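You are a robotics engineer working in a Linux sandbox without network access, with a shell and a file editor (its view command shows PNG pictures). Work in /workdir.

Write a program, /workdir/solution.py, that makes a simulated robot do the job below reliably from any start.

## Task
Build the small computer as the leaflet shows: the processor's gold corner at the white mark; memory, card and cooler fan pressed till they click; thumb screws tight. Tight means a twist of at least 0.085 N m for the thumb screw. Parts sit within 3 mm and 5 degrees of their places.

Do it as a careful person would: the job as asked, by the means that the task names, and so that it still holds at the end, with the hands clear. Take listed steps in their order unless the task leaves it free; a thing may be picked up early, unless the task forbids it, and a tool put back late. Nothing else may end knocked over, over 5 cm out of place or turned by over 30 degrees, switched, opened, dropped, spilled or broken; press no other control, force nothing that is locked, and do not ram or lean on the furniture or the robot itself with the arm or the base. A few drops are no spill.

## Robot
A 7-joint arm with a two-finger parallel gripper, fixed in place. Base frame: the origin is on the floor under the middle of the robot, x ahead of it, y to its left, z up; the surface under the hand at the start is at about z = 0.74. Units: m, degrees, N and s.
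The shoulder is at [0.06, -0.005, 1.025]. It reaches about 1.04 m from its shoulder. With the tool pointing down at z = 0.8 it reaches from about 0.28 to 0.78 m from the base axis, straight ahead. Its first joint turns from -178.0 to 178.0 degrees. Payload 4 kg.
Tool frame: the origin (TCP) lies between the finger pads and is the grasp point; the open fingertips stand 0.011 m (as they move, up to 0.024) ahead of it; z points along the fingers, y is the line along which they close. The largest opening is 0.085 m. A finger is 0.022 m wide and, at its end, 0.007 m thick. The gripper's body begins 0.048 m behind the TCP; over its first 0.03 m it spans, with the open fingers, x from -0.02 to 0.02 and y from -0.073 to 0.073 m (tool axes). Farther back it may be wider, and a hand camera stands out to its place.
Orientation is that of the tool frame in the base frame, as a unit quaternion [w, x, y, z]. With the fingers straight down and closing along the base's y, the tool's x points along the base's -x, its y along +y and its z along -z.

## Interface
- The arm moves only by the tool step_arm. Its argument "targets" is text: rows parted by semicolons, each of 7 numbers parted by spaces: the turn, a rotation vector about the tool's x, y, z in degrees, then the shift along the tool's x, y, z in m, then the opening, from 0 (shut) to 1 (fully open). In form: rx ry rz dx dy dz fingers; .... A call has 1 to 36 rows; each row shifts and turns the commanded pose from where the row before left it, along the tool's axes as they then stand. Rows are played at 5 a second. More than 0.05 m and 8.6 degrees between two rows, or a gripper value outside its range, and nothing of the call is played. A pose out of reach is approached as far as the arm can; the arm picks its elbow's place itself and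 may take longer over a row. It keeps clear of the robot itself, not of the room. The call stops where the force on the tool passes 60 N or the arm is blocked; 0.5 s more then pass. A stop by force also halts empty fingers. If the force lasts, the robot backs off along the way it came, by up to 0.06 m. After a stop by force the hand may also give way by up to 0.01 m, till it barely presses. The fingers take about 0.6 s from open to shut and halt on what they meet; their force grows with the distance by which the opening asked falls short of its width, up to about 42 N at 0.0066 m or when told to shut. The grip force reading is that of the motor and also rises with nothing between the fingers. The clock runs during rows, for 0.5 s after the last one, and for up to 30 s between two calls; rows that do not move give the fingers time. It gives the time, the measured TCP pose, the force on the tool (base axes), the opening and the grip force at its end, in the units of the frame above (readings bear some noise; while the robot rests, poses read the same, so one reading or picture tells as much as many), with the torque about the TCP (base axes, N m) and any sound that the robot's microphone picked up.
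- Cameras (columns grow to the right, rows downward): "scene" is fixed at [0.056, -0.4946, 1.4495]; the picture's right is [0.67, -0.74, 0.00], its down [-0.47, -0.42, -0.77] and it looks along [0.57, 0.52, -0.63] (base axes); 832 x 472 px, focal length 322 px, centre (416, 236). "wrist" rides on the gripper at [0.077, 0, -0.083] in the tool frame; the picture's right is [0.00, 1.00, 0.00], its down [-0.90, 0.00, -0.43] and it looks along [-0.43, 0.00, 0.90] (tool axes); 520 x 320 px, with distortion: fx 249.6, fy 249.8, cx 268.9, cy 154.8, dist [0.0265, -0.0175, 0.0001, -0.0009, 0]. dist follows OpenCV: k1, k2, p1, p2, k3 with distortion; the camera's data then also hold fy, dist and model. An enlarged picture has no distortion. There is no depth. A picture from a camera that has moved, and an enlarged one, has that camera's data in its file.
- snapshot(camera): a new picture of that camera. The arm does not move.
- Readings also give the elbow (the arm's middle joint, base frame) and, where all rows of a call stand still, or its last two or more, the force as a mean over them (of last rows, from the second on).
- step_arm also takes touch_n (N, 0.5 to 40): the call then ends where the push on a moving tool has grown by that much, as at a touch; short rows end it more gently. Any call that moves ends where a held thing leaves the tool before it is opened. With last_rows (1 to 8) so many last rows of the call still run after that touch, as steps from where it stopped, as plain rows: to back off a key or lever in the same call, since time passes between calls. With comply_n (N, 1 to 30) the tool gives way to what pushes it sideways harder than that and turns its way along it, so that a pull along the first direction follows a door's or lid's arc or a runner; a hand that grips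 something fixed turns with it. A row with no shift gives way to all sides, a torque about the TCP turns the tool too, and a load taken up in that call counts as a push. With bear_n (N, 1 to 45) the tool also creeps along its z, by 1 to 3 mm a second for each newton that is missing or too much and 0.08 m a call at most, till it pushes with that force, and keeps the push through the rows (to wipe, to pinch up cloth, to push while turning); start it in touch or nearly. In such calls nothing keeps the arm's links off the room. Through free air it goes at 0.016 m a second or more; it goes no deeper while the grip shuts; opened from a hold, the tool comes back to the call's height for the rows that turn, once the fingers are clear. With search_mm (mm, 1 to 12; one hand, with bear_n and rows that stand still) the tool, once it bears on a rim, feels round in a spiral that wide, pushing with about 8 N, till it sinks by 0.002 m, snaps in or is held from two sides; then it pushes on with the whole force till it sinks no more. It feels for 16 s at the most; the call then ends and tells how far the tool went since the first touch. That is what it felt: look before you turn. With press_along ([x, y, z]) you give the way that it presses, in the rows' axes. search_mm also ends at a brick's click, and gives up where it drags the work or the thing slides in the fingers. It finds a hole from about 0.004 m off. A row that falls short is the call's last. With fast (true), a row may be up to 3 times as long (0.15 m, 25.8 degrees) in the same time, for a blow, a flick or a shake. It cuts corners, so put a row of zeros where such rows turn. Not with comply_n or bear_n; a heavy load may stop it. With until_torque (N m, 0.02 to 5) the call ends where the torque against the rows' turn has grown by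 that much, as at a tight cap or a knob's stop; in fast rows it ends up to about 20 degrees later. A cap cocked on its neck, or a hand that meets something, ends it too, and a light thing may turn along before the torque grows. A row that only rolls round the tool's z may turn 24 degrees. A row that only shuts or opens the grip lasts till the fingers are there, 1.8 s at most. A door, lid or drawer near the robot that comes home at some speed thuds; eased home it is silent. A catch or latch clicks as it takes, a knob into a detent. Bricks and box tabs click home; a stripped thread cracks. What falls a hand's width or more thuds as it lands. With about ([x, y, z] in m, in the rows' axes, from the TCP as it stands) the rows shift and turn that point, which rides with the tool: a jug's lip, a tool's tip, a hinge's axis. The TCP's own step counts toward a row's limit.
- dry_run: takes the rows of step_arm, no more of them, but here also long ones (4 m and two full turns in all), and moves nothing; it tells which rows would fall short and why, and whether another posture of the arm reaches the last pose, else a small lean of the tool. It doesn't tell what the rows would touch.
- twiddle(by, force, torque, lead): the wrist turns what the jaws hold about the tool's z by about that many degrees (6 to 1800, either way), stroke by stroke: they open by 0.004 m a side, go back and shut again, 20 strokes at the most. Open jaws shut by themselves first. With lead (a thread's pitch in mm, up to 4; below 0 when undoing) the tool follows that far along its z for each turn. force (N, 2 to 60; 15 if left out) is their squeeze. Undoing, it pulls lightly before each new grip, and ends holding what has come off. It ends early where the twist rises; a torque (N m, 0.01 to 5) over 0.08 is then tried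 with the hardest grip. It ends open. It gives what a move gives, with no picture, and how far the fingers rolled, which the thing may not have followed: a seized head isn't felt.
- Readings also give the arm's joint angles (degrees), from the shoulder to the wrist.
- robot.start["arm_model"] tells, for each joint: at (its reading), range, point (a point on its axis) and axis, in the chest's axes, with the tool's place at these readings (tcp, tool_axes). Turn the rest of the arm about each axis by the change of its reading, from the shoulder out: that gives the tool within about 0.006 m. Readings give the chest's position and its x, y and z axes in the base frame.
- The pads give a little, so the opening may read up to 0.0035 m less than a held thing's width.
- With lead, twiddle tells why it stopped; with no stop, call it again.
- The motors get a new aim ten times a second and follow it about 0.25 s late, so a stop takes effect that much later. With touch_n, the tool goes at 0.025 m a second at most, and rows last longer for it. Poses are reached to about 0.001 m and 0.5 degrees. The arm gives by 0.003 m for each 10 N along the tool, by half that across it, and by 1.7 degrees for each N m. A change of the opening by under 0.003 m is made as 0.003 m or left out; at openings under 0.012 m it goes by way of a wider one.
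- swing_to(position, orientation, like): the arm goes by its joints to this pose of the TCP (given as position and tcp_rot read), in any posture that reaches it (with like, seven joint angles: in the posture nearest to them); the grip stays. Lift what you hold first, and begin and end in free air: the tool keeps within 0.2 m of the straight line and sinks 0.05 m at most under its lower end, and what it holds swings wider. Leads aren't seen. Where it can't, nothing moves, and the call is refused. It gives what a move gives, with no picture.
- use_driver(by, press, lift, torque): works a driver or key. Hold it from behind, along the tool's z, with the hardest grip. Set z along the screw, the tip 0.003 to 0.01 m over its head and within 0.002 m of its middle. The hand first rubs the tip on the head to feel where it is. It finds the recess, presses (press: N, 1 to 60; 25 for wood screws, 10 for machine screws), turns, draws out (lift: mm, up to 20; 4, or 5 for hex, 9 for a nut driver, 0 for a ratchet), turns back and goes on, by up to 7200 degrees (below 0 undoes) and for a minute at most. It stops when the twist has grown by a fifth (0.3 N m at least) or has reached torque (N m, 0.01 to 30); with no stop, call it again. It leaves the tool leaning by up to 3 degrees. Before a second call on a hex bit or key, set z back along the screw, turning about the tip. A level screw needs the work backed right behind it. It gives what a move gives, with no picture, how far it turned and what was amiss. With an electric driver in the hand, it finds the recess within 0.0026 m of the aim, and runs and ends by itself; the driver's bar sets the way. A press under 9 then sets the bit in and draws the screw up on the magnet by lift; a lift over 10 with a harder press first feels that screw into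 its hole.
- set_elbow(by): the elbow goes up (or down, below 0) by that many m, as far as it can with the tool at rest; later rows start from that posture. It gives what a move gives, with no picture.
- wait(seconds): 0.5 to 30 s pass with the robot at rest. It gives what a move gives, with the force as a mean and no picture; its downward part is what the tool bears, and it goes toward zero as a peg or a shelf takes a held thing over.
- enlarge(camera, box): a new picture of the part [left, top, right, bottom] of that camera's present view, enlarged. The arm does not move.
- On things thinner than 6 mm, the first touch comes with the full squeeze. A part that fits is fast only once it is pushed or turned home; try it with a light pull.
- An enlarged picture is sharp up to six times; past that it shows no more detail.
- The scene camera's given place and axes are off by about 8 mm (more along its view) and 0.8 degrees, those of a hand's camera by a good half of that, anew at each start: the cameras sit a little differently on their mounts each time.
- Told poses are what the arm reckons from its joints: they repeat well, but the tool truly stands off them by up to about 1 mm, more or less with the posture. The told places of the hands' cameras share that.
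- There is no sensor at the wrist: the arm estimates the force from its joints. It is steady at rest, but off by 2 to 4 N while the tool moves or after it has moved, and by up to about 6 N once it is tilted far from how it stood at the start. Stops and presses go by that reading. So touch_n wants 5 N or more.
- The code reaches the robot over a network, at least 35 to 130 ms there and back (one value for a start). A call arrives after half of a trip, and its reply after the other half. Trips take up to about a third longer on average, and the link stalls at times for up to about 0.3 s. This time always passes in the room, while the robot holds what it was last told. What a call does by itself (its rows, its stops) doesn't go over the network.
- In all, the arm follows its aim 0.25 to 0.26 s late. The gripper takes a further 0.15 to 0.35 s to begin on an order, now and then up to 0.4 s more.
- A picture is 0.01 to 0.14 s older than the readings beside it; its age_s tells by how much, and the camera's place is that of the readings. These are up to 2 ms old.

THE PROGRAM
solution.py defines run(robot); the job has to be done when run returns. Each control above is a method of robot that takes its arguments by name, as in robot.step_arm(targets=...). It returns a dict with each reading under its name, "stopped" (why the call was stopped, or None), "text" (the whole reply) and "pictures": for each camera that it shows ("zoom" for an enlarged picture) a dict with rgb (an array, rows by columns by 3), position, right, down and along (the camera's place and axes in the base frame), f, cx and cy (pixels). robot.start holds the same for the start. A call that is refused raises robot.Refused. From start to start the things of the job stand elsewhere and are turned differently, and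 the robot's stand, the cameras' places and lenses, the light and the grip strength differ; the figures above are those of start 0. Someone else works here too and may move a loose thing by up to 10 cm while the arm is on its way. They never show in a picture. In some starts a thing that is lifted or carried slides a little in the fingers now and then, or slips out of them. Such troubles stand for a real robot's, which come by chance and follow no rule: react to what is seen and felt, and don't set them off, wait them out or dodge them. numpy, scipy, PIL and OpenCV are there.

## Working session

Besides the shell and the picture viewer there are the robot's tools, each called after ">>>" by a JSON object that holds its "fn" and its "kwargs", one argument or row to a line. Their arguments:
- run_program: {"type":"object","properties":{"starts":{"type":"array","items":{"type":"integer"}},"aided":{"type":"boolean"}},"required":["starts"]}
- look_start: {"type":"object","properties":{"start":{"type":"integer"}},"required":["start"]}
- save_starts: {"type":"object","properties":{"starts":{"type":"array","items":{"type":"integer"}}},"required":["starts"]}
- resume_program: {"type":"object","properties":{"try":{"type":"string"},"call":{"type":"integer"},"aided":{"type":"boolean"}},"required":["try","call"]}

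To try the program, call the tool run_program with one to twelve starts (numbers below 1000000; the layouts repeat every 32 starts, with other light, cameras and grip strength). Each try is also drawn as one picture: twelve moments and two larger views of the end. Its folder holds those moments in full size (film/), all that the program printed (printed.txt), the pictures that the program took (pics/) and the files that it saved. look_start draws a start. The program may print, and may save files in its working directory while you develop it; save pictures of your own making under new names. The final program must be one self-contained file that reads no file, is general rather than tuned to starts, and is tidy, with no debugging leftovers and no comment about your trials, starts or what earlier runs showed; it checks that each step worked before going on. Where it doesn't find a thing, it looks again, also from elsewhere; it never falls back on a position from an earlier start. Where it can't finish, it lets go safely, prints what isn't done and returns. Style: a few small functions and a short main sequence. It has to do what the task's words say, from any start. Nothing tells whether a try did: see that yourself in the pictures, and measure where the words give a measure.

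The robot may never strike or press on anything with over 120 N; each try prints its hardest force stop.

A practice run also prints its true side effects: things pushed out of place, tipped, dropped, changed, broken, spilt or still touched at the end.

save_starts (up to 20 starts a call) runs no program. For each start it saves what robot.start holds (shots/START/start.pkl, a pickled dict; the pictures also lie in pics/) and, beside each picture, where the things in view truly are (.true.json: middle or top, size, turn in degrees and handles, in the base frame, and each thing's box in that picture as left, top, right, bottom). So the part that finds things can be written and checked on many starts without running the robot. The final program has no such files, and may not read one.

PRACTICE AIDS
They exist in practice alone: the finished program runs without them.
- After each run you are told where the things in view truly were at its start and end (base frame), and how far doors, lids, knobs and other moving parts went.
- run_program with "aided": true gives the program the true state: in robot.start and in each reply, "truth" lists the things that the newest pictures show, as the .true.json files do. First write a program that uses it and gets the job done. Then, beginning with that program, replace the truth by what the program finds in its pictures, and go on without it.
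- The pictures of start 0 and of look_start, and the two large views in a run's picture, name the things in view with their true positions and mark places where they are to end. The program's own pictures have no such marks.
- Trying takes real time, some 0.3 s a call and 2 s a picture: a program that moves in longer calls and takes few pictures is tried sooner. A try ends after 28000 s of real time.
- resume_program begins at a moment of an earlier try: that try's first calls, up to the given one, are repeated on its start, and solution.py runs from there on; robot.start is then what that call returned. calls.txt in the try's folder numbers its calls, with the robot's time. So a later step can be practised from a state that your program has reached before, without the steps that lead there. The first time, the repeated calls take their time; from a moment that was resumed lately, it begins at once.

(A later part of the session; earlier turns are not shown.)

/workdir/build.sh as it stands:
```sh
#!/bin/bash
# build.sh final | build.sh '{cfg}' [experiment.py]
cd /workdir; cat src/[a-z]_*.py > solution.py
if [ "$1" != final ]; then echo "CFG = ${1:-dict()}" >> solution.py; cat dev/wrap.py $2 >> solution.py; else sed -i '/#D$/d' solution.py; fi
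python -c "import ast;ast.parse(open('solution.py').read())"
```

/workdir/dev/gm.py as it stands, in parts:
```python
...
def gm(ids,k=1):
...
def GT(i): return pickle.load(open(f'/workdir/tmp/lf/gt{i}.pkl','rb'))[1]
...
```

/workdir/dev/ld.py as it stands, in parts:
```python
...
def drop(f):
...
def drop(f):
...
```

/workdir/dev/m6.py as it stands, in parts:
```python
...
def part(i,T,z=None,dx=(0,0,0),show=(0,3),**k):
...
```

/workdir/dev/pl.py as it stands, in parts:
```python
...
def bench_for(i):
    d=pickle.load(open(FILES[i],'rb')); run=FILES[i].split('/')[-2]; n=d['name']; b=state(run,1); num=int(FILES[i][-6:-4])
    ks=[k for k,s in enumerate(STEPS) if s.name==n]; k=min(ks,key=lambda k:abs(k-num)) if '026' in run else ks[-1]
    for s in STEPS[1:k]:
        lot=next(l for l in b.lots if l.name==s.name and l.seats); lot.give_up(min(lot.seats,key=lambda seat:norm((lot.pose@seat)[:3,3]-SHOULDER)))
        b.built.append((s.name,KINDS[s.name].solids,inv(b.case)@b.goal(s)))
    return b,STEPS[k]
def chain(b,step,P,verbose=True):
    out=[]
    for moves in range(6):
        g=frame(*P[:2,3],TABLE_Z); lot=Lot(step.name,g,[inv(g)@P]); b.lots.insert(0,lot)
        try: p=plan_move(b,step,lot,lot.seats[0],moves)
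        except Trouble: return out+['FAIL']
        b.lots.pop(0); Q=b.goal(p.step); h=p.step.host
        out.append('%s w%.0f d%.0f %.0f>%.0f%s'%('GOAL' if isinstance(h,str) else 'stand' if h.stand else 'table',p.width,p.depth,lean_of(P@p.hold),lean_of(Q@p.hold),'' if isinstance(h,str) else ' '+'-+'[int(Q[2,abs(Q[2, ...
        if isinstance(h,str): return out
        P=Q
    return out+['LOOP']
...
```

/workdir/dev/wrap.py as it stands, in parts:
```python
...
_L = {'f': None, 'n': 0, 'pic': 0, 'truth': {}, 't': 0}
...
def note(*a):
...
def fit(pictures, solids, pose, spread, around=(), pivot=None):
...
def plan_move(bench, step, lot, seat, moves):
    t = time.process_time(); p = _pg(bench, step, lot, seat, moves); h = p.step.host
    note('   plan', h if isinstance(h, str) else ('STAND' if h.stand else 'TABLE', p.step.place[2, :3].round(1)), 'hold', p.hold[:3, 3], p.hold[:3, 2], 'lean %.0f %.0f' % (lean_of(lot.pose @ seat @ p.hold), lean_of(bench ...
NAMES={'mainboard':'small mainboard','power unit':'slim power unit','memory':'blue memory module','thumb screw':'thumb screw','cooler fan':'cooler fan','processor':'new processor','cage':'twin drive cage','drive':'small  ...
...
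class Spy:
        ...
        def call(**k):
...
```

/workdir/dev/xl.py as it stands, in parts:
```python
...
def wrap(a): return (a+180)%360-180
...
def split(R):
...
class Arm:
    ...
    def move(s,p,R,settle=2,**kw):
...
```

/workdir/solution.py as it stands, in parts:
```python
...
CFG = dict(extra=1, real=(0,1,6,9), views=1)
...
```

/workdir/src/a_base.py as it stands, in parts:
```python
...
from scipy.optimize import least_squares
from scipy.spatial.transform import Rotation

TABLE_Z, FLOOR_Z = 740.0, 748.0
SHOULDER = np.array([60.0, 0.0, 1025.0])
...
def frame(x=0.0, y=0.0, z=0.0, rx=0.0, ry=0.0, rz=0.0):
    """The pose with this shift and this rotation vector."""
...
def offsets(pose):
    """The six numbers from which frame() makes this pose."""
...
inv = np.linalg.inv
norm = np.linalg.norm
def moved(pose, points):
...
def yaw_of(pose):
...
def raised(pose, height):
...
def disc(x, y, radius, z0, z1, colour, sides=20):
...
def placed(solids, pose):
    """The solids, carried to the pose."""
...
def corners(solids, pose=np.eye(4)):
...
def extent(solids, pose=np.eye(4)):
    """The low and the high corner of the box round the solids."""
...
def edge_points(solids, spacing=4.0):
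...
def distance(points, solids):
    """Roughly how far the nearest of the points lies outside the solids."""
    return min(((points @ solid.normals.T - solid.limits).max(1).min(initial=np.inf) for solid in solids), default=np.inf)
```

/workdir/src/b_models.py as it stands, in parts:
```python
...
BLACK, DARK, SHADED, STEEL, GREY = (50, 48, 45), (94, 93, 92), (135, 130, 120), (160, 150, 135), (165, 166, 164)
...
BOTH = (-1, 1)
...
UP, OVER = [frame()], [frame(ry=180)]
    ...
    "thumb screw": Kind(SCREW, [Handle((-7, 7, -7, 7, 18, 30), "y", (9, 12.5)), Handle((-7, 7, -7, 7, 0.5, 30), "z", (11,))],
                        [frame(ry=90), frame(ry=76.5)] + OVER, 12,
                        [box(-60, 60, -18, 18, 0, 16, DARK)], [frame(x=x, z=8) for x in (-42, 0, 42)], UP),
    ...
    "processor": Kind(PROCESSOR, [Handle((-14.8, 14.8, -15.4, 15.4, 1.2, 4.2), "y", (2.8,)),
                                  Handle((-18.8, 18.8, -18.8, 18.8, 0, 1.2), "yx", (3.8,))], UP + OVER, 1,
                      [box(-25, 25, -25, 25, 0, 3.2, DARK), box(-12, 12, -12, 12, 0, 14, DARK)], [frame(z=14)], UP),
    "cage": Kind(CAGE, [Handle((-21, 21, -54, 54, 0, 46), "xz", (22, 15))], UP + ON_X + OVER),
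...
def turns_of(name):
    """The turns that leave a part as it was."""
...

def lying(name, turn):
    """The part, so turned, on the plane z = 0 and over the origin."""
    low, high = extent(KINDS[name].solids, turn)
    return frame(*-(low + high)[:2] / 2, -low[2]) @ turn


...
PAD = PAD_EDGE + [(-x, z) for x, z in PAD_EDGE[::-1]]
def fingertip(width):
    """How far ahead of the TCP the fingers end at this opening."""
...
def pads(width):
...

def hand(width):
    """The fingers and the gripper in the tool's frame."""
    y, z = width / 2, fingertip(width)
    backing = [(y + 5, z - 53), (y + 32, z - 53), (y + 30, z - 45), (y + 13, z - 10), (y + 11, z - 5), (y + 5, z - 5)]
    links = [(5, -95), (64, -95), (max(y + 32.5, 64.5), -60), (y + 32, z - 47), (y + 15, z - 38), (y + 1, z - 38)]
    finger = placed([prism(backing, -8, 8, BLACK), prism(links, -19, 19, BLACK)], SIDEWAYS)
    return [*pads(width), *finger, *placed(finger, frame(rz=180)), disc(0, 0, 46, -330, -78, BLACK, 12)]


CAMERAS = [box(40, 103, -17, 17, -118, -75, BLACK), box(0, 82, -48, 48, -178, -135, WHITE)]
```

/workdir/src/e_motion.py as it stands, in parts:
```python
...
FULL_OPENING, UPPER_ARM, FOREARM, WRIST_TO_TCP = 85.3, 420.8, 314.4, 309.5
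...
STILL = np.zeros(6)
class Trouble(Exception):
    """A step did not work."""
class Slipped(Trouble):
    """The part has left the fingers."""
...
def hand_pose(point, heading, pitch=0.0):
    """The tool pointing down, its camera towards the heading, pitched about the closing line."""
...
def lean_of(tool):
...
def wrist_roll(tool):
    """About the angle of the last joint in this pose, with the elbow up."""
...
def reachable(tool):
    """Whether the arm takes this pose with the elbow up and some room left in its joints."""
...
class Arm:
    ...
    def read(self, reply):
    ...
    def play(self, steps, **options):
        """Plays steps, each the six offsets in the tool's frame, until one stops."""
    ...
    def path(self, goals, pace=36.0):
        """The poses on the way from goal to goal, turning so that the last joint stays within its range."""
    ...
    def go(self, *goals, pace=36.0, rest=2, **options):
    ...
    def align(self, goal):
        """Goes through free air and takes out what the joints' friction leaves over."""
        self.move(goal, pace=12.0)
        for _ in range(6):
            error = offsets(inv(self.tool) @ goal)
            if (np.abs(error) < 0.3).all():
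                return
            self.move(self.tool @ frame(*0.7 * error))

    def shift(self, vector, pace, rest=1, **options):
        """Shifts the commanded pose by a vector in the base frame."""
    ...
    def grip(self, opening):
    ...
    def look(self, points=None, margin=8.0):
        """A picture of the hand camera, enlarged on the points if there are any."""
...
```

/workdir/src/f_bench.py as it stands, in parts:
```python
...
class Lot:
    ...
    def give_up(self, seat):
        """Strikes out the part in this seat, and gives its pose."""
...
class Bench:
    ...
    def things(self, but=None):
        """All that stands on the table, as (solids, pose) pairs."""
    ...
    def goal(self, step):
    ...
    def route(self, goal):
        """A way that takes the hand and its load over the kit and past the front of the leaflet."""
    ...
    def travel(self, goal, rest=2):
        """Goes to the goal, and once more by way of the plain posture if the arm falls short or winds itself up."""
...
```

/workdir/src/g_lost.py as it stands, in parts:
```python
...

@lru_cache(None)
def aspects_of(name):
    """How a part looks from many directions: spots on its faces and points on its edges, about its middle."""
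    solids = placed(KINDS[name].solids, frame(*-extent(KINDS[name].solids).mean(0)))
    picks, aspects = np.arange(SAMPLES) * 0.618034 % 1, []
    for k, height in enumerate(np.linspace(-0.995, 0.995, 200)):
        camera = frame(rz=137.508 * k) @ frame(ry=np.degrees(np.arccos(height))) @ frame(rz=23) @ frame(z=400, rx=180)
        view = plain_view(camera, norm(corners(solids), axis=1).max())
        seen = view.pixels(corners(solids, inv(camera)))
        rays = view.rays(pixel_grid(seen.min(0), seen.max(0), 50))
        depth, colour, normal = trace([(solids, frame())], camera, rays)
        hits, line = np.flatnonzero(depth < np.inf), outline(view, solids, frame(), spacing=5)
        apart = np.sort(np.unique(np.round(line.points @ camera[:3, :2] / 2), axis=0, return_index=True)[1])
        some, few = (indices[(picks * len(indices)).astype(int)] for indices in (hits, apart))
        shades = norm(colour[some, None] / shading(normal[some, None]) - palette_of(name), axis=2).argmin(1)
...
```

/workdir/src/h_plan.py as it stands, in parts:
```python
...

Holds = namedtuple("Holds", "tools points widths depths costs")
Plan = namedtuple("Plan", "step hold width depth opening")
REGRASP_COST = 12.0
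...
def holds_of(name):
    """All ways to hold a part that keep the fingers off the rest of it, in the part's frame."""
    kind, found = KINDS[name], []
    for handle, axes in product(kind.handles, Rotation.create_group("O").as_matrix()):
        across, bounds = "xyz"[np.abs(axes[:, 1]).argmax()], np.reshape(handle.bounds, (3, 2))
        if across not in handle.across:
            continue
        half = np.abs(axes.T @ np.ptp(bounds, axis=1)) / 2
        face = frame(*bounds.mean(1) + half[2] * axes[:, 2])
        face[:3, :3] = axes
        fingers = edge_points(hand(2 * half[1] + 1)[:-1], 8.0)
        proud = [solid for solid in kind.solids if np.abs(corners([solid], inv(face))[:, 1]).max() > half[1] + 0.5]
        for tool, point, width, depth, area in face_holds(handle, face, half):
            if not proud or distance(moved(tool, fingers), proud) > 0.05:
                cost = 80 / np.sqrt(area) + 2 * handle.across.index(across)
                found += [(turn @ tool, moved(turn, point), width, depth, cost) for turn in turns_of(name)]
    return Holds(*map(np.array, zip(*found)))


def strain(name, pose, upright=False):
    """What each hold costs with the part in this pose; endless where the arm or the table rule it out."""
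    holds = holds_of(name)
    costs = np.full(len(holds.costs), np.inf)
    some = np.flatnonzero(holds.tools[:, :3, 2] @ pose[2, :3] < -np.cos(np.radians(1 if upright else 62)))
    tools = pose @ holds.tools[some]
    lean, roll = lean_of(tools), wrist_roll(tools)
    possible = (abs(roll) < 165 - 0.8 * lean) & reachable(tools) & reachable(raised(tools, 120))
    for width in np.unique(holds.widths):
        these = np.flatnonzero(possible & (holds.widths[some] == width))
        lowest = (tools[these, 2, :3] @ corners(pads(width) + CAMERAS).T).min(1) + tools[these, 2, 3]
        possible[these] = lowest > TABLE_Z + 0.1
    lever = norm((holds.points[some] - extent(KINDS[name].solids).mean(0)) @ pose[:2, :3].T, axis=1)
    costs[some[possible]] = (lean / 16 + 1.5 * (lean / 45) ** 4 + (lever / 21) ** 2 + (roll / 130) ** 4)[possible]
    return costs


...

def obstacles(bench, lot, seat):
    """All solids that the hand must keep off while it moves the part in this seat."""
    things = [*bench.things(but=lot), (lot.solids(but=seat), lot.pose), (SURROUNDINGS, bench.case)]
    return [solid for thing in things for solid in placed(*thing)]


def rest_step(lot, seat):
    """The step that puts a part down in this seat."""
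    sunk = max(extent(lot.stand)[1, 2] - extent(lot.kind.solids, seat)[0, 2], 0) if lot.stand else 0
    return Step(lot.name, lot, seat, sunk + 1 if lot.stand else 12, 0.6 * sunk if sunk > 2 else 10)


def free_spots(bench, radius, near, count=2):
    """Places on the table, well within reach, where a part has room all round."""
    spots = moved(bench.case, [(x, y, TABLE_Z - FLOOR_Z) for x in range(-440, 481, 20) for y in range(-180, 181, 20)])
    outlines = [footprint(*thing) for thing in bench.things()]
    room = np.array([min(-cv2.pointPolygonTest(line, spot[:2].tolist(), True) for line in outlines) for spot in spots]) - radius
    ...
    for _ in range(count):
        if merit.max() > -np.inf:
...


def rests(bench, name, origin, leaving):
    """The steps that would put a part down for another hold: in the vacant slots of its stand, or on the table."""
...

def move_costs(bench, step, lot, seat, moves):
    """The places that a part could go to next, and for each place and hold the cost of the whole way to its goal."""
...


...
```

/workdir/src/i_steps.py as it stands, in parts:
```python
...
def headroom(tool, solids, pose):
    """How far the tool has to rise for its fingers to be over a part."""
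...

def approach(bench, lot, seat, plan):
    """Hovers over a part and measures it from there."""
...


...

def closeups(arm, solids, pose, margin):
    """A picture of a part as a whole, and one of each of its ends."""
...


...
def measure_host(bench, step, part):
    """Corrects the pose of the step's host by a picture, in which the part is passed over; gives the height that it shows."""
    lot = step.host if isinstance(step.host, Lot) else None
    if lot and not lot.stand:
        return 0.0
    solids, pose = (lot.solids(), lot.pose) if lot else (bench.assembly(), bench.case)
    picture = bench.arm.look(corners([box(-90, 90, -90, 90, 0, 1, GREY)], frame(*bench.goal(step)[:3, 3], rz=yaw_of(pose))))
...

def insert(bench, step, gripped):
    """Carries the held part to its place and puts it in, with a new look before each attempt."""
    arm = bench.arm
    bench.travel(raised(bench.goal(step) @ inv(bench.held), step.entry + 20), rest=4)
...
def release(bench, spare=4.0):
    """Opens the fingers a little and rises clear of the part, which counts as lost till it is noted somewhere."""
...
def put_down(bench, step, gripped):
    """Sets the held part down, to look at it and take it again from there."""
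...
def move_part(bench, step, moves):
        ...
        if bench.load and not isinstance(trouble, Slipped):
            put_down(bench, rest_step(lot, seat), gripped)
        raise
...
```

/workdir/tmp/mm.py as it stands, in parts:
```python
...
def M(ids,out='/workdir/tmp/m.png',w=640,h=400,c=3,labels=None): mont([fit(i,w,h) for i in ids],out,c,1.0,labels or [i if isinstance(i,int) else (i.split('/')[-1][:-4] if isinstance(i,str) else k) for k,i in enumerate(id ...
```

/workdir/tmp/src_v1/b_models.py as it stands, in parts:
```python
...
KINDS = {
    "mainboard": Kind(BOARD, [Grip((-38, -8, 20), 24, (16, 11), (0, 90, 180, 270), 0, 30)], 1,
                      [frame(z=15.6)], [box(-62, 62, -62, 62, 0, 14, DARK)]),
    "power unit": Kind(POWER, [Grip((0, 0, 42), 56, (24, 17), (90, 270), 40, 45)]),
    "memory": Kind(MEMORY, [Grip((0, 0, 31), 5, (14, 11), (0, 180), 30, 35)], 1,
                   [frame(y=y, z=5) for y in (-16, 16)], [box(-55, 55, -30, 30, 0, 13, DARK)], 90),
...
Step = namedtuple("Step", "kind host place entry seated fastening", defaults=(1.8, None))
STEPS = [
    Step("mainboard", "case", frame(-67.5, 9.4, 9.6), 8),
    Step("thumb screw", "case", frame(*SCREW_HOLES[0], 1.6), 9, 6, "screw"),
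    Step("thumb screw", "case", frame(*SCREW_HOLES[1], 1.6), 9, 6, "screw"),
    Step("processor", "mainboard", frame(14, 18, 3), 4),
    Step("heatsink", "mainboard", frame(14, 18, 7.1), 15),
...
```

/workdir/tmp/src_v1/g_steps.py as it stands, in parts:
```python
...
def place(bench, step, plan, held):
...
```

```bash
cd /workdir && cat tmp/mm.py | cut -c1-200; cat > dev/m11.py <<'E'
exec(open('/workdir/dev/gm.py').read())
ids=[int(a) for a in sys.argv[1:]]; ims=[];lab=[]
for i in ids:
    d=drop(FILES[i]); ims.append(d['near'][1].rgb[...,::-1].astype(np.uint8)); P=GT(i); c=moved(inv(d['case'])@P,extent(KINDS[d['name']].solids).mean(0))
    lab.append('%d %s %s r%.0f'%(i,d['name'][:5],c.round(0),norm((P[:3,3]-SHOULDER)[:2])))
M(ims,w=390,h=240,c=5,labels=lab)
E
OMP_NUM_THREADS=1 python dev/m11.py 11 38 52 66 80 37 87 0 26 82 1 8 35 63 6 7 21 57 62 34; ls -t tmp/*.png | head -1; grep -h "left the tool" runs/0{18,24,25}_*/log.txt | cut -c1-130
```

```text
import sys; sys.path.insert(0,'/workdir/tmp')
from mont import *
def fit(im,w,h):
    if isinstance(im,int): im=cv2.imread(f'/workdir/tmp/v{im:02d}.png')
    if isinstance(im,str): im=cv2.imread(im)
    s=min(w/im.shape[1],h/im.shape[0]); return cv2.resize(im,None,fx=s,fy=s,interpolation=cv2.INTER_AREA if s<1 else cv2.INTER_CUBIC)
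def M(ids,out='/workdir/tmp/m.png',w=640,h=400,c=3,labels=None): mont([fit(i,w,h) for i in ids],out,c,1.0,labels or [i if isinstance(i,int) else (i.split('/')[-1][:-4] if isinstance(i,str) else k) for
tmp/m.png
  c113 187s go<move<travel 26  [248.8 428.7 877.6] F [-0.6, 1.3, 0.4] M [-0.05, -0.2, -0.02] w 20.0 g 2.3 j3,7 [-21.1, -37.3] STOP
  c54 88s go<move<travel 18  [380.1 502.5 875.8] F [-3.0, -0.3, 0.3] M [0.05, -0.36, 0.04] w 0.0 g 31.2 j3,7 [-24.3, -23.8] STOP s
  c188 624s go<move<travel 30  [411.5 343.5 877. ] F [-0.1, 0.4, 2.6] M [-0.11, -0.05, -0.05] w 0.0 g 5.8 j3,7 [15.1, -65.9] STOP 
  c89 135s shift<pick<install 8  [377.4 292.8 816.5] F [-0.8, -0.8, -4.5] M [0.31, -0.21, 0.03] w 0.0 g 32.4 j3,7 [-17.3, -14.9] S
  c286 776s go<move<travel 21  [472.8 130.9 898.2] F [-0.6, -2.2, -4.3] M [0.56, -0.21, 0.14] w 0.0 g 37.3 j3,7 [-7.8, 2.1] STOP s
  c153 592s go<travel<insert 16  [346.3 453.5 865.7] F [1.3, 1.0, 0.6] M [-0.23, 0.24, -0.05] w 28.9 g 0.0 j3,7 [-27.8, 66.7] STOP
  c524 1374s go<travel<insert 20  [565.6 319.4 921.5] F [0.0, 0.4, -0.8] M [0.05, 0.19, -0.07] w 0.0 g 26.0 j3,7 [-5.8, 6.6] STOP 
  c213 686s go<travel<insert 21  [154.8 555.7 865.7] F [0.7, 0.0, -4.7] M [0.16, 0.23, -0.03] w 22.0 g 2.4 j3,7 [-34.8, 11.0] STOP
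  c638 1352s go<travel<insert 32  [107.1 578.6 886.5] F [-2.3, 1.0, 0.1] M [-0.24, -0.39, 0.1] w 0.0 g 22.5 j3,7 [-44.8, 65.5] STO
```

View /workdir/tmp/m.png

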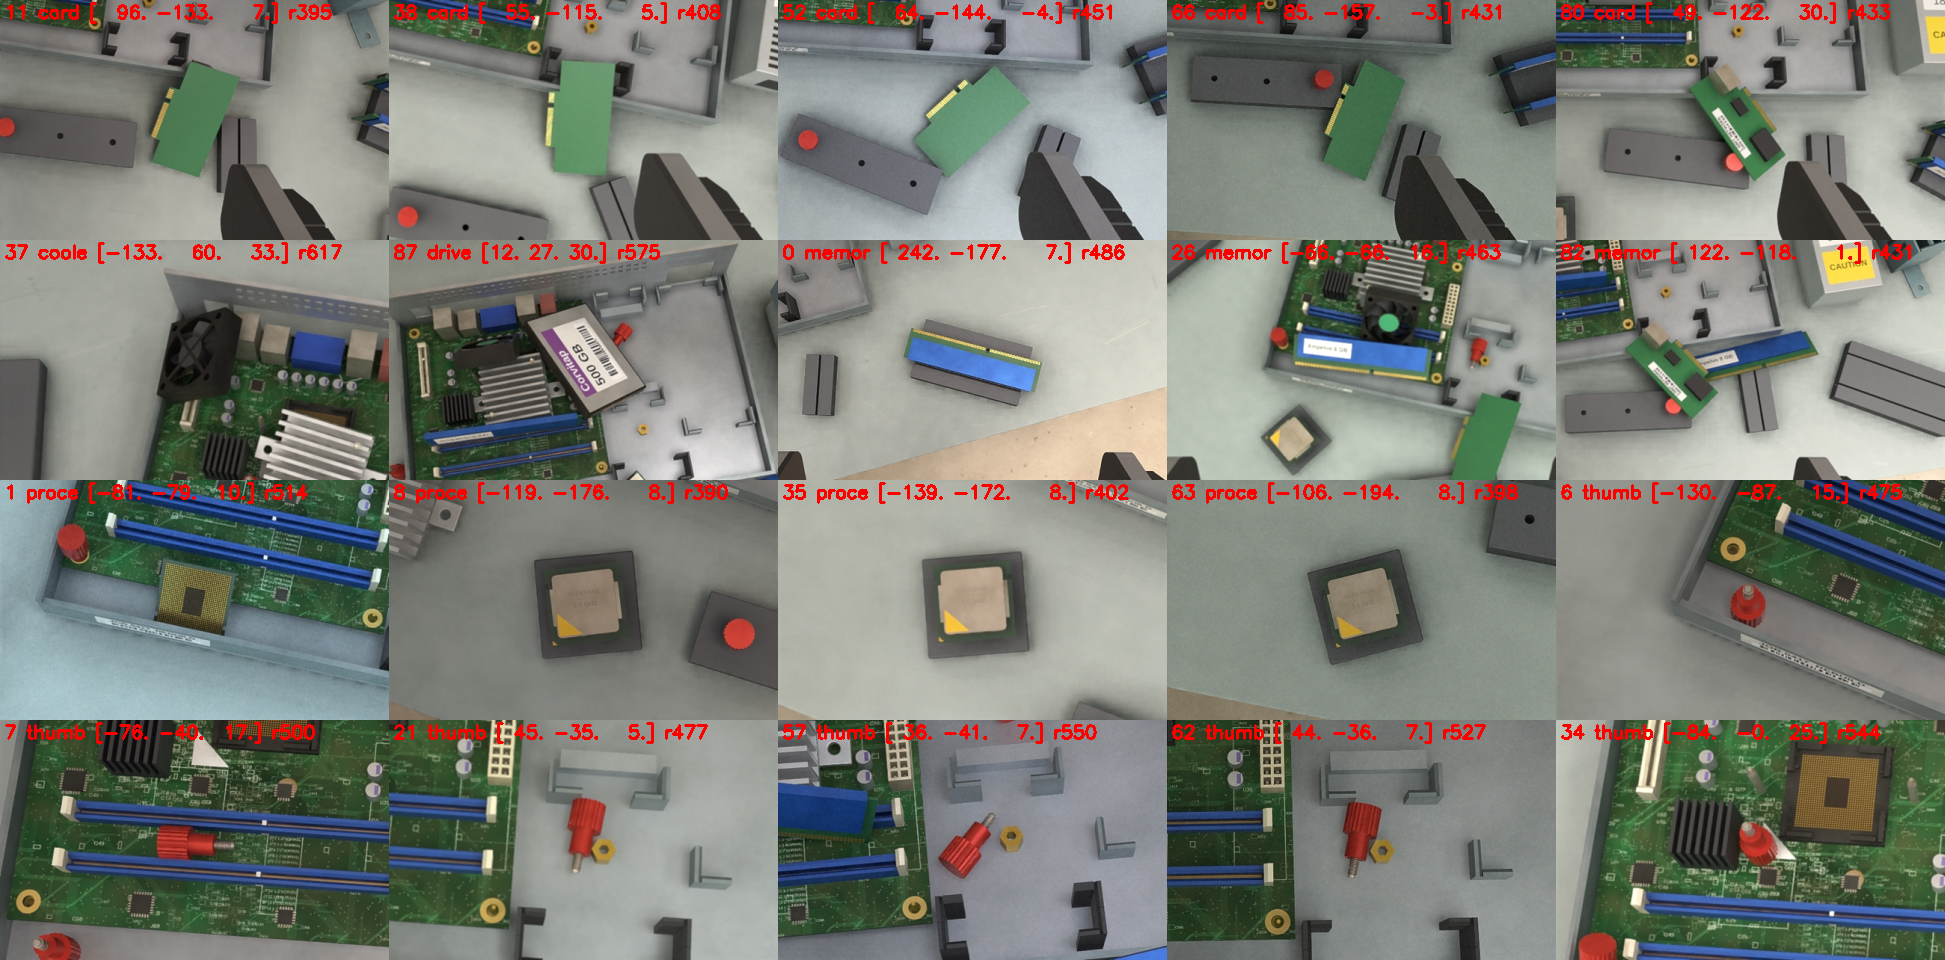

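```bash
cd /workdir && python - <<'E'
s=open('dev/pl.py').read()
s=s.replace("for s in STEPS[1:k]:","for j,s in enumerate(STEPS[1:k+1],1):").replace("        b.built.append((s.name,KINDS[s.name].solids,inv(b.case)@b.goal(s)))","        if j<k: b.built.append((s.name,KINDS[s.name].solids,inv(b.case)@b.goal(s)))")
s=s.replace("if '026' in run else ks[-1]","if '026' in run else ks[0 if n=='thumb screw' else -1]")
open('dev/pl.py','w').write(s)
E
export OMP_NUM_THREADS=1; time timeout 560 python dev/pl.py 2>&1 | grep -v ": GOAL" | cut -c1-170 | tail -90
```

```text
15 cage overlap
42 cage overlap
70 cage overlap
11 card t94: stand w15 d11 35>30 +y | table w15 d11 45>45 +x | stand w20 d8 52>37 +z | GOAL w2 d15 0>0 2s
38 card t87: stand w48 d6 25>45 +y | table w15 d11 45>45 +x | stand w20 d11 52>38 +z | GOAL w2 d15 0>0 1s
52 card t90: stand w48 d6 30>52 +y | table w15 d11 45>45 +x | stand w20 d11 52>37 +z | GOAL w2 d15 0>0 1s
66 card t107: table w15 d8 17>8 -x | stand w15 d11 60>30 +y | table w15 d11 45>45 +x | stand w20 d11 52>37 +z | GOAL w2 d15 0>0 1s
80 card t69: stand w20 d8 39>30 +z | GOAL w2 d15 0>0 1s
17 case f t90: table w60 d13 0>0 -y | table w60 d13 37>53 +z | GOAL w15 d20 0>0 1s
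30 case f t104: table w60 d13 14>0 -y | table w60 d13 45>45 +z | GOAL w15 d20 0>0 3s
44 case f t90: table w60 d13 45>45 +z | GOAL w15 d20 0>0 1s
58 case f t90: table w60 d13 0>0 +y | GOAL w60 d13 60>30 1s
72 case f t90: table w60 d13 45>45 +z | GOAL w15 d20 0>0 0s
86 case f t90: table w60 d13 0>0 +y | GOAL w60 d13 60>30 1s
37 cooler t143: FAIL 16s
51 cooler t172: table w50 d11 52>45 +x | GOAL w50 d11 37>53 1s
2 drive t90: stand w70 d8 45>45 -y | stand w9 d18 0>0 -y | table w9 d18 45>45 +z | GOAL w9 d7 0>0 2s
31 drive t81: stand w70 d8 48>45 -y | stand w9 d18 0>0 -y | GOAL w9 d18 45>45 1s
46 drive overlap
74 drive overlap
87 drive t60: FAIL 20s
88 drive overlap
0 memory t90: stand w31 d4 45>45 +x | GOAL w5 d11 53>37 8s
26 memory t64: FAIL 15s
68 memory t90: stand w31 d4 45>45 -x | GOAL w5 d11 53>37 11s
82 memory t113: FAIL 0s
41 power  t0: table w56 d17 0>0 +z | GOAL w56 d24 0>0 0s
1 proces t146: FAIL 0s
22 proces overlap
6 thumb  t180: FAIL 1s
7 thumb  t89: FAIL 15s
16 thumb  t91: table w30 d11 1>7 -x | stand w14 d12 45>45 +z | GOAL w14 d9 0>0 10s
20 thumb  overlap
21 thumb  t90: FAIL 12s
34 thumb  t180: FAIL 1s
43 thumb  t180: FAIL 0s
48 thumb  t89: stand w14 d9 45>45 +z | GOAL w14 d9 0>0 1s
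57 thumb  t90: FAIL 20s
62 thumb  t89: FAIL 12s
75 thumb  t180: FAIL 0s
76 thumb  t91: table w30 d11 11>15 -x | stand w14 d12 45>45 +z | GOAL w14 d9 0>0 14s
real	1m50.718s
user	3m28.716s
sys	0m0.410s
```

```bash
cd /workdir && cp -r src tmp/src_v2 && python - <<'E'
def sub(f,a,b,n=1):
    s=open(f).read(); assert a in s,(f,a); open(f,'w').write(s.replace(a,b) if n==0 else s.replace(a,b,n))
sub('src/a_base.py','''    """Roughly how far the nearest of the points lies outside the solids."""
    return min(((points @ solid.normals.T - solid.limits).max(1).min(initial=np.inf) for solid in solids), default=np.inf)
''','''    """Roughly how far the nearest of a set of points lies outside the solids; for several sets, for each."""
    return np.min([(points @ solid.normals.T - solid.limits).max(-1).min(-1) for solid in solids], 0, initial=np.inf)
''')
sub('src/a_base.py','from scipy.spatial.transform','from scipy.spatial.distance import cdist\nfrom scipy.spatial.transform')
b='src/b_models.py'
sub(b,'[frame(ry=90), frame(ry=76.5)] + OVER, 12,','[frame(z=7, ry=90)], 12,')
sub(b,'"yx", (3.8,))], UP + OVER, 1,','"yx", (3.8,))],\n                      UP + OVER + [frame(rx=67.5) @ frame(rz=turn) for turn in range(0, 360, 90)], 1,')
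sub(b,'''    """The part, so turned, on the plane z = 0 and over the origin."""
    low, high = extent(KINDS[name].solids, turn)
    return frame(*-(low + high)[:2] / 2, -low[2]) @ turn
''','''    """The part over the origin, turned by the side and lifted by its shift off the plane z = 0."""
    low, high = extent(KINDS[name].solids, side)
    return frame(*-(low + high)[:2] / 2, side[2, 3] - low[2]) @ side
''')
sub(b,'def lying(name, turn):','def lying(name, side):')
sub(b,'''def hand(width):
    """The fingers and the gripper in the tool's frame."""''','''def pad_points(tools, widths):
    """Points on the ends of the pads, for each of the tool's poses and openings."""
    x, z, y, side = np.array([(*corner, y, side) for corner in PAD + [(0, 0)] for y in (0, 6.6) for side in BOTH]).T
    points = np.stack(np.broadcast_arrays(x, side * (y + widths[:, None] / 2), z + fingertip(widths)[:, None], 1), 1)
    return np.swapaxes(tools[:, :3] @ points, 1, 2)


def gripper(width):
    """The gripper behind its pads, in the tool's frame."""''')
sub(b,'''    return [*pads(width), *finger, *placed(finger, frame(rz=180)), disc(0, 0, 46, -330, -78, BLACK, 12)]
''','''    return [*finger, *placed(finger, frame(rz=180)), disc(0, 0, 46, -330, -78, BLACK, 12)]


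def hand(width):
    return pads(width) + gripper(width)
''')
s=open('src/h_plan.py').read()
head=s[:s.index('def strain(')]
head=head.replace('Holds = namedtuple("Holds", "tools points widths depths costs")\nPlan = namedtuple("Plan", "step hold width depth opening")','Holds = namedtuple("Holds", "tools points widths depths slacks costs")\nPlan = namedtuple("Plan", "cost step hold width depth slack opening")')
head=head.replace('width, depth, cost) for turn','width, depth, 0, cost) for turn')
mid=s[s.index('def obstacles('):s.index('def move_costs(')]
new=head+'''def rough_holds(name, pose, count=8000):
    """Holds on any two opposite spots of a part in this pose. By their slack it turns as the fingers close."""
    solids, aspects, random, found = KINDS[name].solids, aspects_of(name), np.random.default_rng(), []
    spots, normals = (np.swapaxes(field[:, :, :12], 1, 2).reshape(-1, 3) for field in (aspects.spots, aspects.normals))
    behind = (spots * normals).sum(1)[:, None] - normals @ spots.T
    opposite = (normals @ normals.T < -0.95) & (behind > 0) & (cdist(spots, spots) ** 2 - behind ** 2 < 6)
    spots = moved(pose, spots + extent(solids).mean(0))
    skin = np.r_[spots, moved(pose, edge_points(solids, 2.0))]
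    for pair in spots[random.choice(np.argwhere(opposite & (abs(normals @ pose[2, :3]) < 0.9)), count)]:
        x, y, z = pair[0] - pair[1]
        heading, roll = np.degrees([np.arctan2(-x, y), np.arctan2(z, np.hypot(x, y)) * min(random.uniform(0, 1.5), 1)])
        tip = (hand_pose(pair.mean(0), heading + random.laplace(0, 5)) @ frame(rx=roll) @ frame(ry=random.normal(0, 25))
               @ frame(random.uniform(-9, 9), 0, 1 + random.exponential(5)))
        ends, points = moved(inv(tip), pair), moved(inv(tip), skin)
        margin, between = min(11 - abs(ends[:, 0]).max(), -ends[:, 2].max()), points[(abs(points[:, 0]) < 12) & (points[:, 2] < 1)]
        if margin > 1 and between[:, 2].min() > -37 and np.ptp(between[:, 1]) < FULL_OPENING - 6:
            width, slack = np.ptp(between[:, 1]), np.ptp(between[:, 1]) - np.ptp(ends[:, 1])
            tool = inv(pose) @ tip @ frame(0, between[:, 1].min() + width / 2, -fingertip(width))
            found.append((tool, moved(inv(pose), pair.mean(0)), width, 10, slack + 2, 8 + slack / 2 + 12 / margin))
    return Holds(*map(np.array, zip(*found)))


def strain(name, holds, pose, steepest=62):
    """What each hold costs with the part in this pose; endless where the arm or the table rule it out."""
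    costs = np.full(len(holds.costs), np.inf)
    some = np.flatnonzero(holds.tools[:, :3, 2] @ pose[2, :3] < -np.cos(np.radians(steepest)))
    tools = pose @ holds.tools[some]
    lean, roll = lean_of(tools), wrist_roll(tools)
    lowest = np.c_[pad_points(tools, holds.widths[some])[..., 2], tools[:, 2, :3] @ corners(CAMERAS).T + tools[:, 2, 3:]].min(1)
    possible = (abs(roll) < 165 - 0.8 * lean) & reachable(tools) & reachable(raised(tools, 120)) & (lowest > TABLE_Z + 0.1)
    lever = norm((holds.points[some] - extent(KINDS[name].solids).mean(0)) @ pose[:2, :3].T, axis=1)
    costs[some[possible]] = (lean / 16 + 1.5 * (lean / 45) ** 4 + (lever / 21) ** 2 + (roll / 130) ** 4)[possible]
    return costs


def clearance(widths, tool, solids):
    """The gap between the hand, at each of these openings, and the solids. Only the pads may come near the table."""
    body = placed(CAMERAS + [solid for width in widths for solid in gripper(width)], tool)
    own = body + placed([solid for width in widths for solid in pads(width)], tool)
    spine = moved(tool, [[0, 0, z] for z in (0, -80, -160, -280)])
    near = [solid for solid in solids if distance(spine, [solid]) < 120] or solids
    return min(distance(edge_points(own), near), distance(corners(near), own), extent(body)[0, 2] - TABLE_Z)


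'''+mid+'''def onward_costs(bench, step, lot, seat, moves):
    """The steps that could take a part on, each with the cost of the way from there to its goal."""
    goals = [step._replace(place=step.place @ turn) for turn in turns_of(step.name)]
    targets, holds = goals + rests(bench, step.name, lot, seat), holds_of(step.name)
    strains = np.array([strain(step.name, holds, bench.goal(target), 1 if target.fastening == "screw" else 62) for target in targets])
    onward = np.r_[np.zeros(len(goals)), np.full(len(targets) - len(goals), np.inf)]
    for _ in range(4):
        by_hold = (strains + onward[:, None]).min(0) + holds.costs
        onward[len(goals):] = REGRASP_COST * (1 + moves) + (strains[len(goals):] + by_hold).min(1)
    return targets, onward, strains


def best_plan(bench, pose, solids, holds, targets, costs):
    """The plainest of the holds and targets, with the costs given for each pair, that leaves the hand room at both ends."""
    name, best = targets[0].name, Plan(np.inf, *[None] * 6)
    costs = costs + holds.costs + strain(name, holds, pose)
    order = np.argsort(costs.min(0))[:np.isfinite(costs).any(0).sum()]
    near = [solid for solid in solids if distance(moved(pose, edge_points(KINDS[name].solids)), [solid]) < 20]
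    tips = pad_points(pose @ holds.tools[order], holds.widths[order] + 3)
    for k in order[np.broadcast_to(distance(tips, near), order.shape) > 0.3][:600]:
        width = holds.widths[k]
        if costs[:, k].min() >= best.cost:
            break
        for spare, enough in ((12, 2), (5, 1), (3, 0)):
            opening = np.clip(width + spare, 13, FULL_OPENING)
            room = clearance((width, opening), pose @ holds.tools[k], solids)
            if room > enough:
                break
        for t in np.argsort(costs[:, k])[:20]:
            if room < 0.3 or costs[t, k] + 30 / spare ** 2 + 2 * max(3 - room, 0) >= best.cost:
                break
            gap = min(room, 1.5 + clearance((width, max(width + 4, 13)), bench.goal(targets[t]) @ holds.tools[k], solids))
            cost = costs[t, k] + 30 / spare ** 2 + 2 * max(3 - gap, 0)
            if gap > 0.3 and cost < best.cost:
                best = Plan(cost, targets[t], holds.tools[k], width, holds.depths[k], holds.slacks[k], opening)
    return best


def plan_move(bench, step, lot, seat, moves):
    """How to hold a part and where to take it. One that lies awkwardly is taken anyhow and laid on the table."""
    name, pose, solids = step.name, lot.pose @ seat, obstacles(bench, lot, seat)
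    targets, onward, strains = onward_costs(bench, step, lot, seat, moves)
    plans = [best_plan(bench, pose, solids, holds_of(name), targets, strains + onward[:, None])]
    spots = [(target._replace(place=raised(target.place, 10)), cost) for target, cost in zip(targets, onward) if on_table(target)]
    if lot.loose and spots:
        holds = rough_holds(name, pose)
        costs = np.array([strain(name, holds, bench.goal(target)) + cost for target, cost in spots])
        plans.append(best_plan(bench, pose, solids, holds, [target for target, _ in spots], costs))
    plan = min(plans, key=lambda plan: plan.cost)
    if plan.step is None:
        raise Trouble("there is no way to take hold of it")
    return plan


'''
new=new.replace('''def free_spots(''','''def on_table(step):
    return isinstance(step.host, Lot) and not step.host.stand


def free_spots(''')
open('src/h_plan.py','w').write(new)
s=open('dev/pl.py').read()
s=s.replace("out.append('%s w%.0f d%.0f %.0f>%.0f%s'%(","out.append(('ROUGH%.0f '%p.slack if p.slack else '')+'c%.0f '%p.cost+'%s w%.0f d%.0f %.0f>%.0f%s'%(")
s=s.replace("        P=Q\n","""        P=Q
        if not h.stand:
            if step.name=='processor' and Q[2,2]>0: P=frame(*Q[:3,3],rz=yaw_of(Q))
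            P=raised(P,TABLE_Z-extent(KINDS[step.name].solids,P)[0,2])
""")
open('dev/pl.py','w').write(s)
E
export OMP_NUM_THREADS=1; time timeout 560 python dev/pl.py 37 87 26 82 1 6 7 21 34 43 57 62 75 16 66 2 0 2>&1 | cut -c1-200 | tail -90
```

```text
37 cooler t143: ROUGH10 c51 table w21 d10 22>33 +x | c16 GOAL w50 d11 37>53 75s
87 drive t60: ROUGH8 c45 table w16 d10 31>29 +z | c4 GOAL w9 d18 0>0 22s
26 memory t64: ROUGH5 c86 table w33 d10 12>14 -y | c62 stand w31 d4 45>45 -x | c16 GOAL w5 d14 45>45 78s
82 memory t113: ROUGH3 c97 table w31 d10 11>23 -y | c62 stand w31 d4 45>45 -x | c20 GOAL w5 d11 53>37 12s
1 proces t146: ROUGH3 c65 table w39 d10 27>52 -y | c11 GOAL w31 d3 0>0 6s
6 thumb  t180: ROUGH6 c72 table w10 d10 36>57 -x | c48 stand w14 d12 45>45 +z | c7 GOAL w14 d9 0>0 9s
7 thumb  t89: c66 table w30 d11 25>30 -x | c47 stand w14 d12 45>45 +z | c7 GOAL w14 d9 0>0 16s
21 thumb  t90: ROUGH6 c70 table w8 d10 30>25 -x | c47 stand w14 d12 45>45 +z | c7 GOAL w14 d9 0>0 20s
34 thumb  t180: ROUGH3 c74 table w9 d10 55>53 -x | c48 stand w14 d12 45>45 +z | c7 GOAL w14 d9 0>0 9s
43 thumb  t180: FAIL 4s
57 thumb  t90: FAIL 19s
62 thumb  t89: ROUGH8 c71 table w10 d10 9>16 -x | c49 stand w14 d12 37>53 +z | c7 GOAL w14 d9 0>0 17s
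75 thumb  t180: ROUGH13 c73 table w15 d10 42>49 -x | c48 stand w14 d12 52>37 +z | c7 GOAL w14 d9 0>0 10s
16 thumb  t91: ROUGH3 c60 table w30 d10 1>5 -x | c47 stand w14 d12 45>45 +z | c7 GOAL w14 d9 0>0 12s
66 card t107: c117 table w15 d8 17>8 -x | c111 stand w15 d11 60>30 +y | c77 table w15 d11 45>45 +x | c75 stand w20 d11 52>37 +z | c5 GOAL w2 d15 0>0 16s
2 drive t90: c78 stand w70 d8 45>45 -y | c73 stand w9 d18 0>0 -y | c55 table w9 d18 45>45 +z | c7 GOAL w9 d7 0>0 10s
0 memory t90: c61 stand w31 d4 45>45 +x | c19 GOAL w5 d11 53>37 14s
real	3m1.557s
user	5m43.958s
sys	0m2.219s
```

```bash
cd /workdir && cat > dev/sub.py <<'E'
def sub(f,a,b,n=1):
    f=f if '/' in f else [g for g in __import__('glob').glob('/workdir/src/*.py') if g.split('/')[-1].startswith(f+'_')][0]
    s=open(f).read(); assert a in s,(f,a); open(f,'w').write(s.replace(a,b) if n==0 else s.replace(a,b,n))
def between(f,a,z,b):
    f=f if '/' in f else [g for g in __import__('glob').glob('/workdir/src/*.py') if g.split('/')[-1].startswith(f+'_')][0]
    s=open(f).read(); i=s.index(a); j=s.index(z,i+1); open(f,'w').write(s[:i]+b+s[j:])
E
python - <<'E'
exec(open('/workdir/dev/sub.py').read())
sub('a','''    return np.min([(points @ solid.normals.T - solid.limits).max(-1).min(-1) for solid in solids], 0, initial=np.inf)
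''','''    columns = np.ascontiguousarray(np.swapaxes(points, -1, -2))
    return np.min([(solid.normals @ columns - solid.limits[:, None]).max(-2).min(-1) for solid in solids], 0, initial=np.inf)
''')
sub('b','[frame(z=7, ry=90)], 12,','[frame(z=7, ry=90), frame(z=7, ry=127.5)] + OVER, 12,')
between('h','def clearance(','def obstacles(','''@lru_cache(None)
def hand_shape(width):
    return CAMERAS + hand(width), edge_points(CAMERAS + hand(width)), corners(CAMERAS + gripper(width))


def clearance(width, tool, solids):
    """The gap between the hand, at this opening, and the solids. Only the pads may come near the table."""
    own, edges, body = hand_shape(round(2 * width) / 2)
    spine = moved(tool, [[0, 0, z] for z in (0, -80, -160, -280)])
    near = [solid for solid in solids if (spine @ solid.normals.T - solid.limits).max(1).min() < 120] or solids
    return min(distance(moved(tool, edges), near), distance(corners(near, inv(tool)), own), moved(tool, body)[:, 2].min() - TABLE_Z)


''')
between('h','        for spare, enough in','    return best\n','''        room = clearance(width, pose @ holds.tools[k], solids)
        for spare, enough in ((12, 2), (5, 1), (3, 0.3)) * int(room > 0.3):
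            opening = np.clip(width + spare, 13, FULL_OPENING)
            gap = min(room, clearance(opening, pose @ holds.tools[k], solids))
            if gap > enough:
                break
        else:
            continue
        for t in np.argsort(costs[:, k])[:20]:
            cost = costs[t, k] + 30 / spare ** 2 + 2 * max(3 - gap, 0)
            if cost >= best.cost:
                break
            there = clearance(max(width + 4, 13), bench.goal(targets[t]) @ holds.tools[k], solids)
            cost += 2 * max(1.5 - there, 0)
            if there > -1.2 and cost < best.cost:
                best = Plan(cost, targets[t], holds.tools[k], width, holds.depths[k], holds.slacks[k], opening)
''')
E
export OMP_NUM_THREADS=1; time timeout 560 python dev/pl.py 37 87 26  1 6 34 43 57 75 2>&1 | cut -c1-200 | tail -90
```

```text
37 cooler t143: ROUGH14 c53 table w24 d10 19>36 +x | c16 GOAL w50 d11 37>53 7s
87 drive t60: ROUGH13 c50 table w18 d10 20>40 +z | c4 GOAL w9 d18 0>0 5s
26 memory t64: ROUGH9 c87 table w28 d10 9>17 -y | c61 stand w31 d4 45>45 +x | c16 GOAL w5 d14 45>45 9s
1 proces t146: ROUGH2 c63 table w38 d10 28>51 -y | c11 GOAL w31 d3 0>0 5s
6 thumb  t180: ROUGH3 c72 table w9 d10 33>58 -x | c48 stand w14 d12 45>45 +z | c7 GOAL w14 d9 0>0 9s
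34 thumb  t180: ROUGH7 c73 table w9 d10 34>58 -x | c50 stand w14 d9 37>53 +z | c7 GOAL w14 d9 0>0 9s
43 thumb  t180: ROUGH3 c89 table w9 d10 7>56 -x | c81 table w14 d12 23>15 -x | c60 stand w14 d12 45>45 +z | c7 GOAL w14 d9 0>0 11s
57 thumb  t90: FAIL 3s
75 thumb  t180: ROUGH2 c78 table w9 d10 58>47 -x | c47 stand w14 d12 45>45 +z | c7 GOAL w14 d9 0>0 8s
real	0m34.596s
user	1m5.039s
sys	0m0.947s
```

```bash
cd /workdir && python - <<'E'
exec(open('/workdir/dev/sub.py').read())
sub('e','''        self.move(goal, pace=12.0)
        for _ in range(6):
            error = offsets(inv(self.tool) @ goal)
            if (np.abs(error) < 0.3).all():
''','''        unloaded = self.force
        self.move(goal, pace=12.0)
        for _ in range(6):
            error = offsets(inv(self.tool) @ goal)
            if (np.abs(error) < 0.3).all() or norm(self.force - unloaded) > 12:
''')
sub('h','''    sunk = max(extent(lot.stand)[1, 2] - extent(lot.kind.solids, seat)[0, 2], 0) if lot.stand else 0
    return Step(lot.name, lot, seat, sunk + 1 if lot.stand else 12, 0.6 * sunk if sunk > 2 else 10)
''','''    sunk = max(extent(lot.stand)[1, 2] - extent(lot.kind.solids, seat)[0, 2], 0) if lot.stand else 0
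    return Step(lot.name, lot, seat, sunk + 1, 0.6 * sunk if sunk > 2 else 10)
''')
s=open('src/h_plan.py').read()
s+='''def plan_rest(bench, step, lot, seat, hold):
    """The step that puts down a part which was taken with this hold and does not go into its place."""
    targets, onward, strains = onward_costs(bench, step, lot, seat, 0)
    allowed = (holds_of(step.name).tools == hold).all((1, 2)) & (onward[:, None] > 0)
    plan = best_plan(bench, lot.pose @ seat, obstacles(bench, lot, seat), holds_of(step.name), targets,
                     np.where(allowed, strains + onward[:, None], np.inf))
    return plan.step or rest_step(lot, seat)


'''
open('src/h_plan.py','w').write(s)
between('i','def approach(','def closeups(','''def backed(tool, length):
    """The tool, drawn up by this length so that its pads slide past what is between them."""
    way = [0, 0, 1] - tool[2, 1] * tool[:3, 1]
    return frame(*length * way / norm(way)) @ tool


def approach(bench, lot, seat, plan):
    """Hovers over a part and measures it from there."""
    arm, solids, pose = bench.arm, lot.kind.solids, lot.pose @ seat
    tool = backed(pose @ plan.hold, 20)
    arm.opening = plan.opening + 20
    bench.travel(raised(tool, max(25, headroom(tool, solids, pose) + 20, TABLE_Z + 105 - tool[2, 3])), rest=4)
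    picture = arm.look(corners(solids, pose), 12)
    picture.blockers += bench.things(but=lot)
    turns = lot.kind.symmetry < 12 or abs(pose[2, 2]) < 0.99
    pose, match = fit([picture], solids, pose, [3, 3, 0.3, 0, 0, 2 * turns], [(lot.solids(but=seat), lot.pose)])
    if match < (0.2 if lot.loose else 0.35):
        raise Trouble("it is not where it was")
    return pose


def take(bench, lot, seat, plan):
    """Closes the fingers on a part. For a shallow hold they feel for the depth and squeeze gently."""
    arm, shallow = bench.arm, plan.depth < 5
    tool = approach(bench, lot, seat, plan) @ plan.hold
    arm.opening = plan.width + 3.6 if shallow else plan.opening
    arm.move(raised(backed(tool, 20), arm.tool[2, 3] - tool[2, 3] - 30))
    arm.go(backed(tool, 20), backed(tool, 4), pace=5.0, touch_n=8)
    if arm.stopped:
        raise Trouble("the fingers met something")
    if shallow:
        arm.align(backed(tool, 4))
        arm.shift((tool - backed(tool, 8))[:3, 3], 0.8, touch_n=5)
    hold = plan.hold
    if not arm.stopped:
        arm.align(tool)
        hold = hold @ frame(*offsets(inv(tool) @ arm.tool) * [1, 0, 1, 0, 1, 0])
    note("felt", offsets(inv(tool) @ arm.tool))  #D
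    arm.grip(plan.width - 2.2 if shallow else 0)
    if abs(arm.width - plan.width + 0.5) > 2.5 + plan.slack or arm.width < 0.3:
        raise Trouble("the fingers did not close on it")
    lot.give_up(seat)
    bench.load, bench.held = lot.kind.solids, inv(hold)
    arm.shift([0, 0, 25], 4.0)


''')
sub('i','''    lot = step.host if isinstance(step.host, Lot) else None
    if lot and not lot.stand:
        return 0.0
''','''    lot = step.host if isinstance(step.host, Lot) else None
''')
sub('i','''    insert(bench, step, gripped)
    release(bench, 6.0)
''','''    if on_table(step):
        bench.travel(raised(bench.goal(step) @ inv(bench.held), 20), rest=4)
        bench.arm.shift([0, 0, -45], 2.0, touch_n=7)
    else:
        insert(bench, step, gripped)
    release(bench, 8.0)
''')
sub('i','put_down(bench, rest_step(lot, seat), gripped)','put_down(bench, plan_rest(bench, step, lot, seat, plan.hold), gripped)')
sub('dev/wrap.py',"np.array(p[2:]), 'cpu","np.array(p[3:]), 'cost %.0f' % p.cost, 'cpu")
E
cat > dev/e8.py <<'E'
# practice drops with recovery: the first carry of the chosen steps lets go on the way
_ins8, _inst8, _tig8 = insert, install, tighten
_L['dropped'] = set()
def insert(bench, step, gripped):
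    arm = bench.arm; k0 = _L['k'] - 1
    if k0 in CFG.get('drop', ()) and k0 not in _L['dropped']:
        _L['dropped'].add(k0); rng = np.random.default_rng(int(arm.lens['f'] * 1000) + CFG.get('seed', 0) + 77 * k0)
        poses = arm.path(bench.route(raised(bench.goal(step) @ inv(bench.held), step.entry + 20))); n = len(poses)
        k = int(rng.integers(1, max(n - 5, 2))); rows = [offsets(inv(a) @ b) for a, b in zip(poses, poses[1:])]
        tilt = np.r_[0, 0, 0, rng.normal() * 3, rng.normal() * 3, 0]
        arm.play(rows[:k - 1] + [rows[k - 1] + tilt * (norm(tilt) + norm(rows[k - 1][3:]) < 8)])
        arm.opening = min(arm.width + 14, FULL_OPENING); arm.play(rows[k:k + 4] + [STILL] * 2)
        note('   dropped at row', k, 'of', n); raise Slipped('practice')
    return _ins8(bench, step, gripped)
def tighten(bench, slide):
    if CFG.get('tight'): return _tig8(bench, slide)
    bench.arm.call('twiddle', by=200, force=15, lead=1.0); return True
def install(bench, step):
    k = _L['k']
    if step.host not in [n for n, _, _ in bench.built] or step.name == 'heatsink' and 'processor' not in [n for n, _, _ in bench.built]: _L['k'] += 1; return
    try: return _inst8(bench, step)
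    except Trouble as t:
        note('GAVE UP', k, repr(t)); print('gave up', k, step.name); bench.lost = None; bench.load = []; bench.lots = [l for l in bench.lots if not l.loose]
E
cat dev/lg.sh dev/st1.sh; ./build.sh 'dict(skip=(2,11), drop=(1,3,5,6,7,12,13))' dev/e8.py; ls runs | wc -l; du -sh runs/0{0,1}* | awk '{s+=$1} END {print s}'
```

```text
#!/bin/bash
# short view of a log: lg.sh RUN from-step [width]
sed -e 's/mean force: \[[^]]*\] *|* *//' -e 's/joints allow a turn about the tool.s z of: \[[^]]*\]//g' -e 's/j3,7 \[[^]]*\]//' -e 's/the force on the tool changed by as much as was asked; the commanded pose now lies on the row.s line, as far along as the tool got/TOUCH/g' -e 's/| stopped in.*//' -e 's/ M \[[^]]*\]//' -e 's/ cpu [0-9.]*$//' -e "s/<install//g;s/<move_part//;s/<build_in//" -e 's/-0\. /0 /g;s/-0\.\]/0]/g' -e 's/  */ /g' runs/$1/log.txt | sed -n "/== step ${2:-0} /,\$p" | sed '/^Traceback/,/^[A-Za-z]*: /{/^[A-Za-z]*: /!d}' | grep -v -e 'go<move<.*[^P] *$' -e 'go<travel.*[^P] *$' -e 'sight_pads' -e 'shift<release' -e 'fit.* survey' -e 'fit.* confirm' -e 'fit.* check d' -e 'fit.* measure_held' | cut -c1-${3:-200}
#!/bin/bash
# st1.sh RUN STEP [width]: one step, very short
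dev/lg.sh $1 $2 ${3:-150} | sed "/== step $(($2+1))/q" | grep -v -e "shift<press" -e inspect -e "colour_err" -e "grip<" -e "^ cost" -e "go<take.*[^H] *$" -e "shift<take" -e "shift<lower" -e "shift<insert" -e measure_host -e set_elbow
63
4403
```

```bash
cd /workdir && ./build.sh 'dict(skip=(2,11), count=8, drop=(1,3,5,6,7))' dev/e8.py
```

```text
(no output)
```

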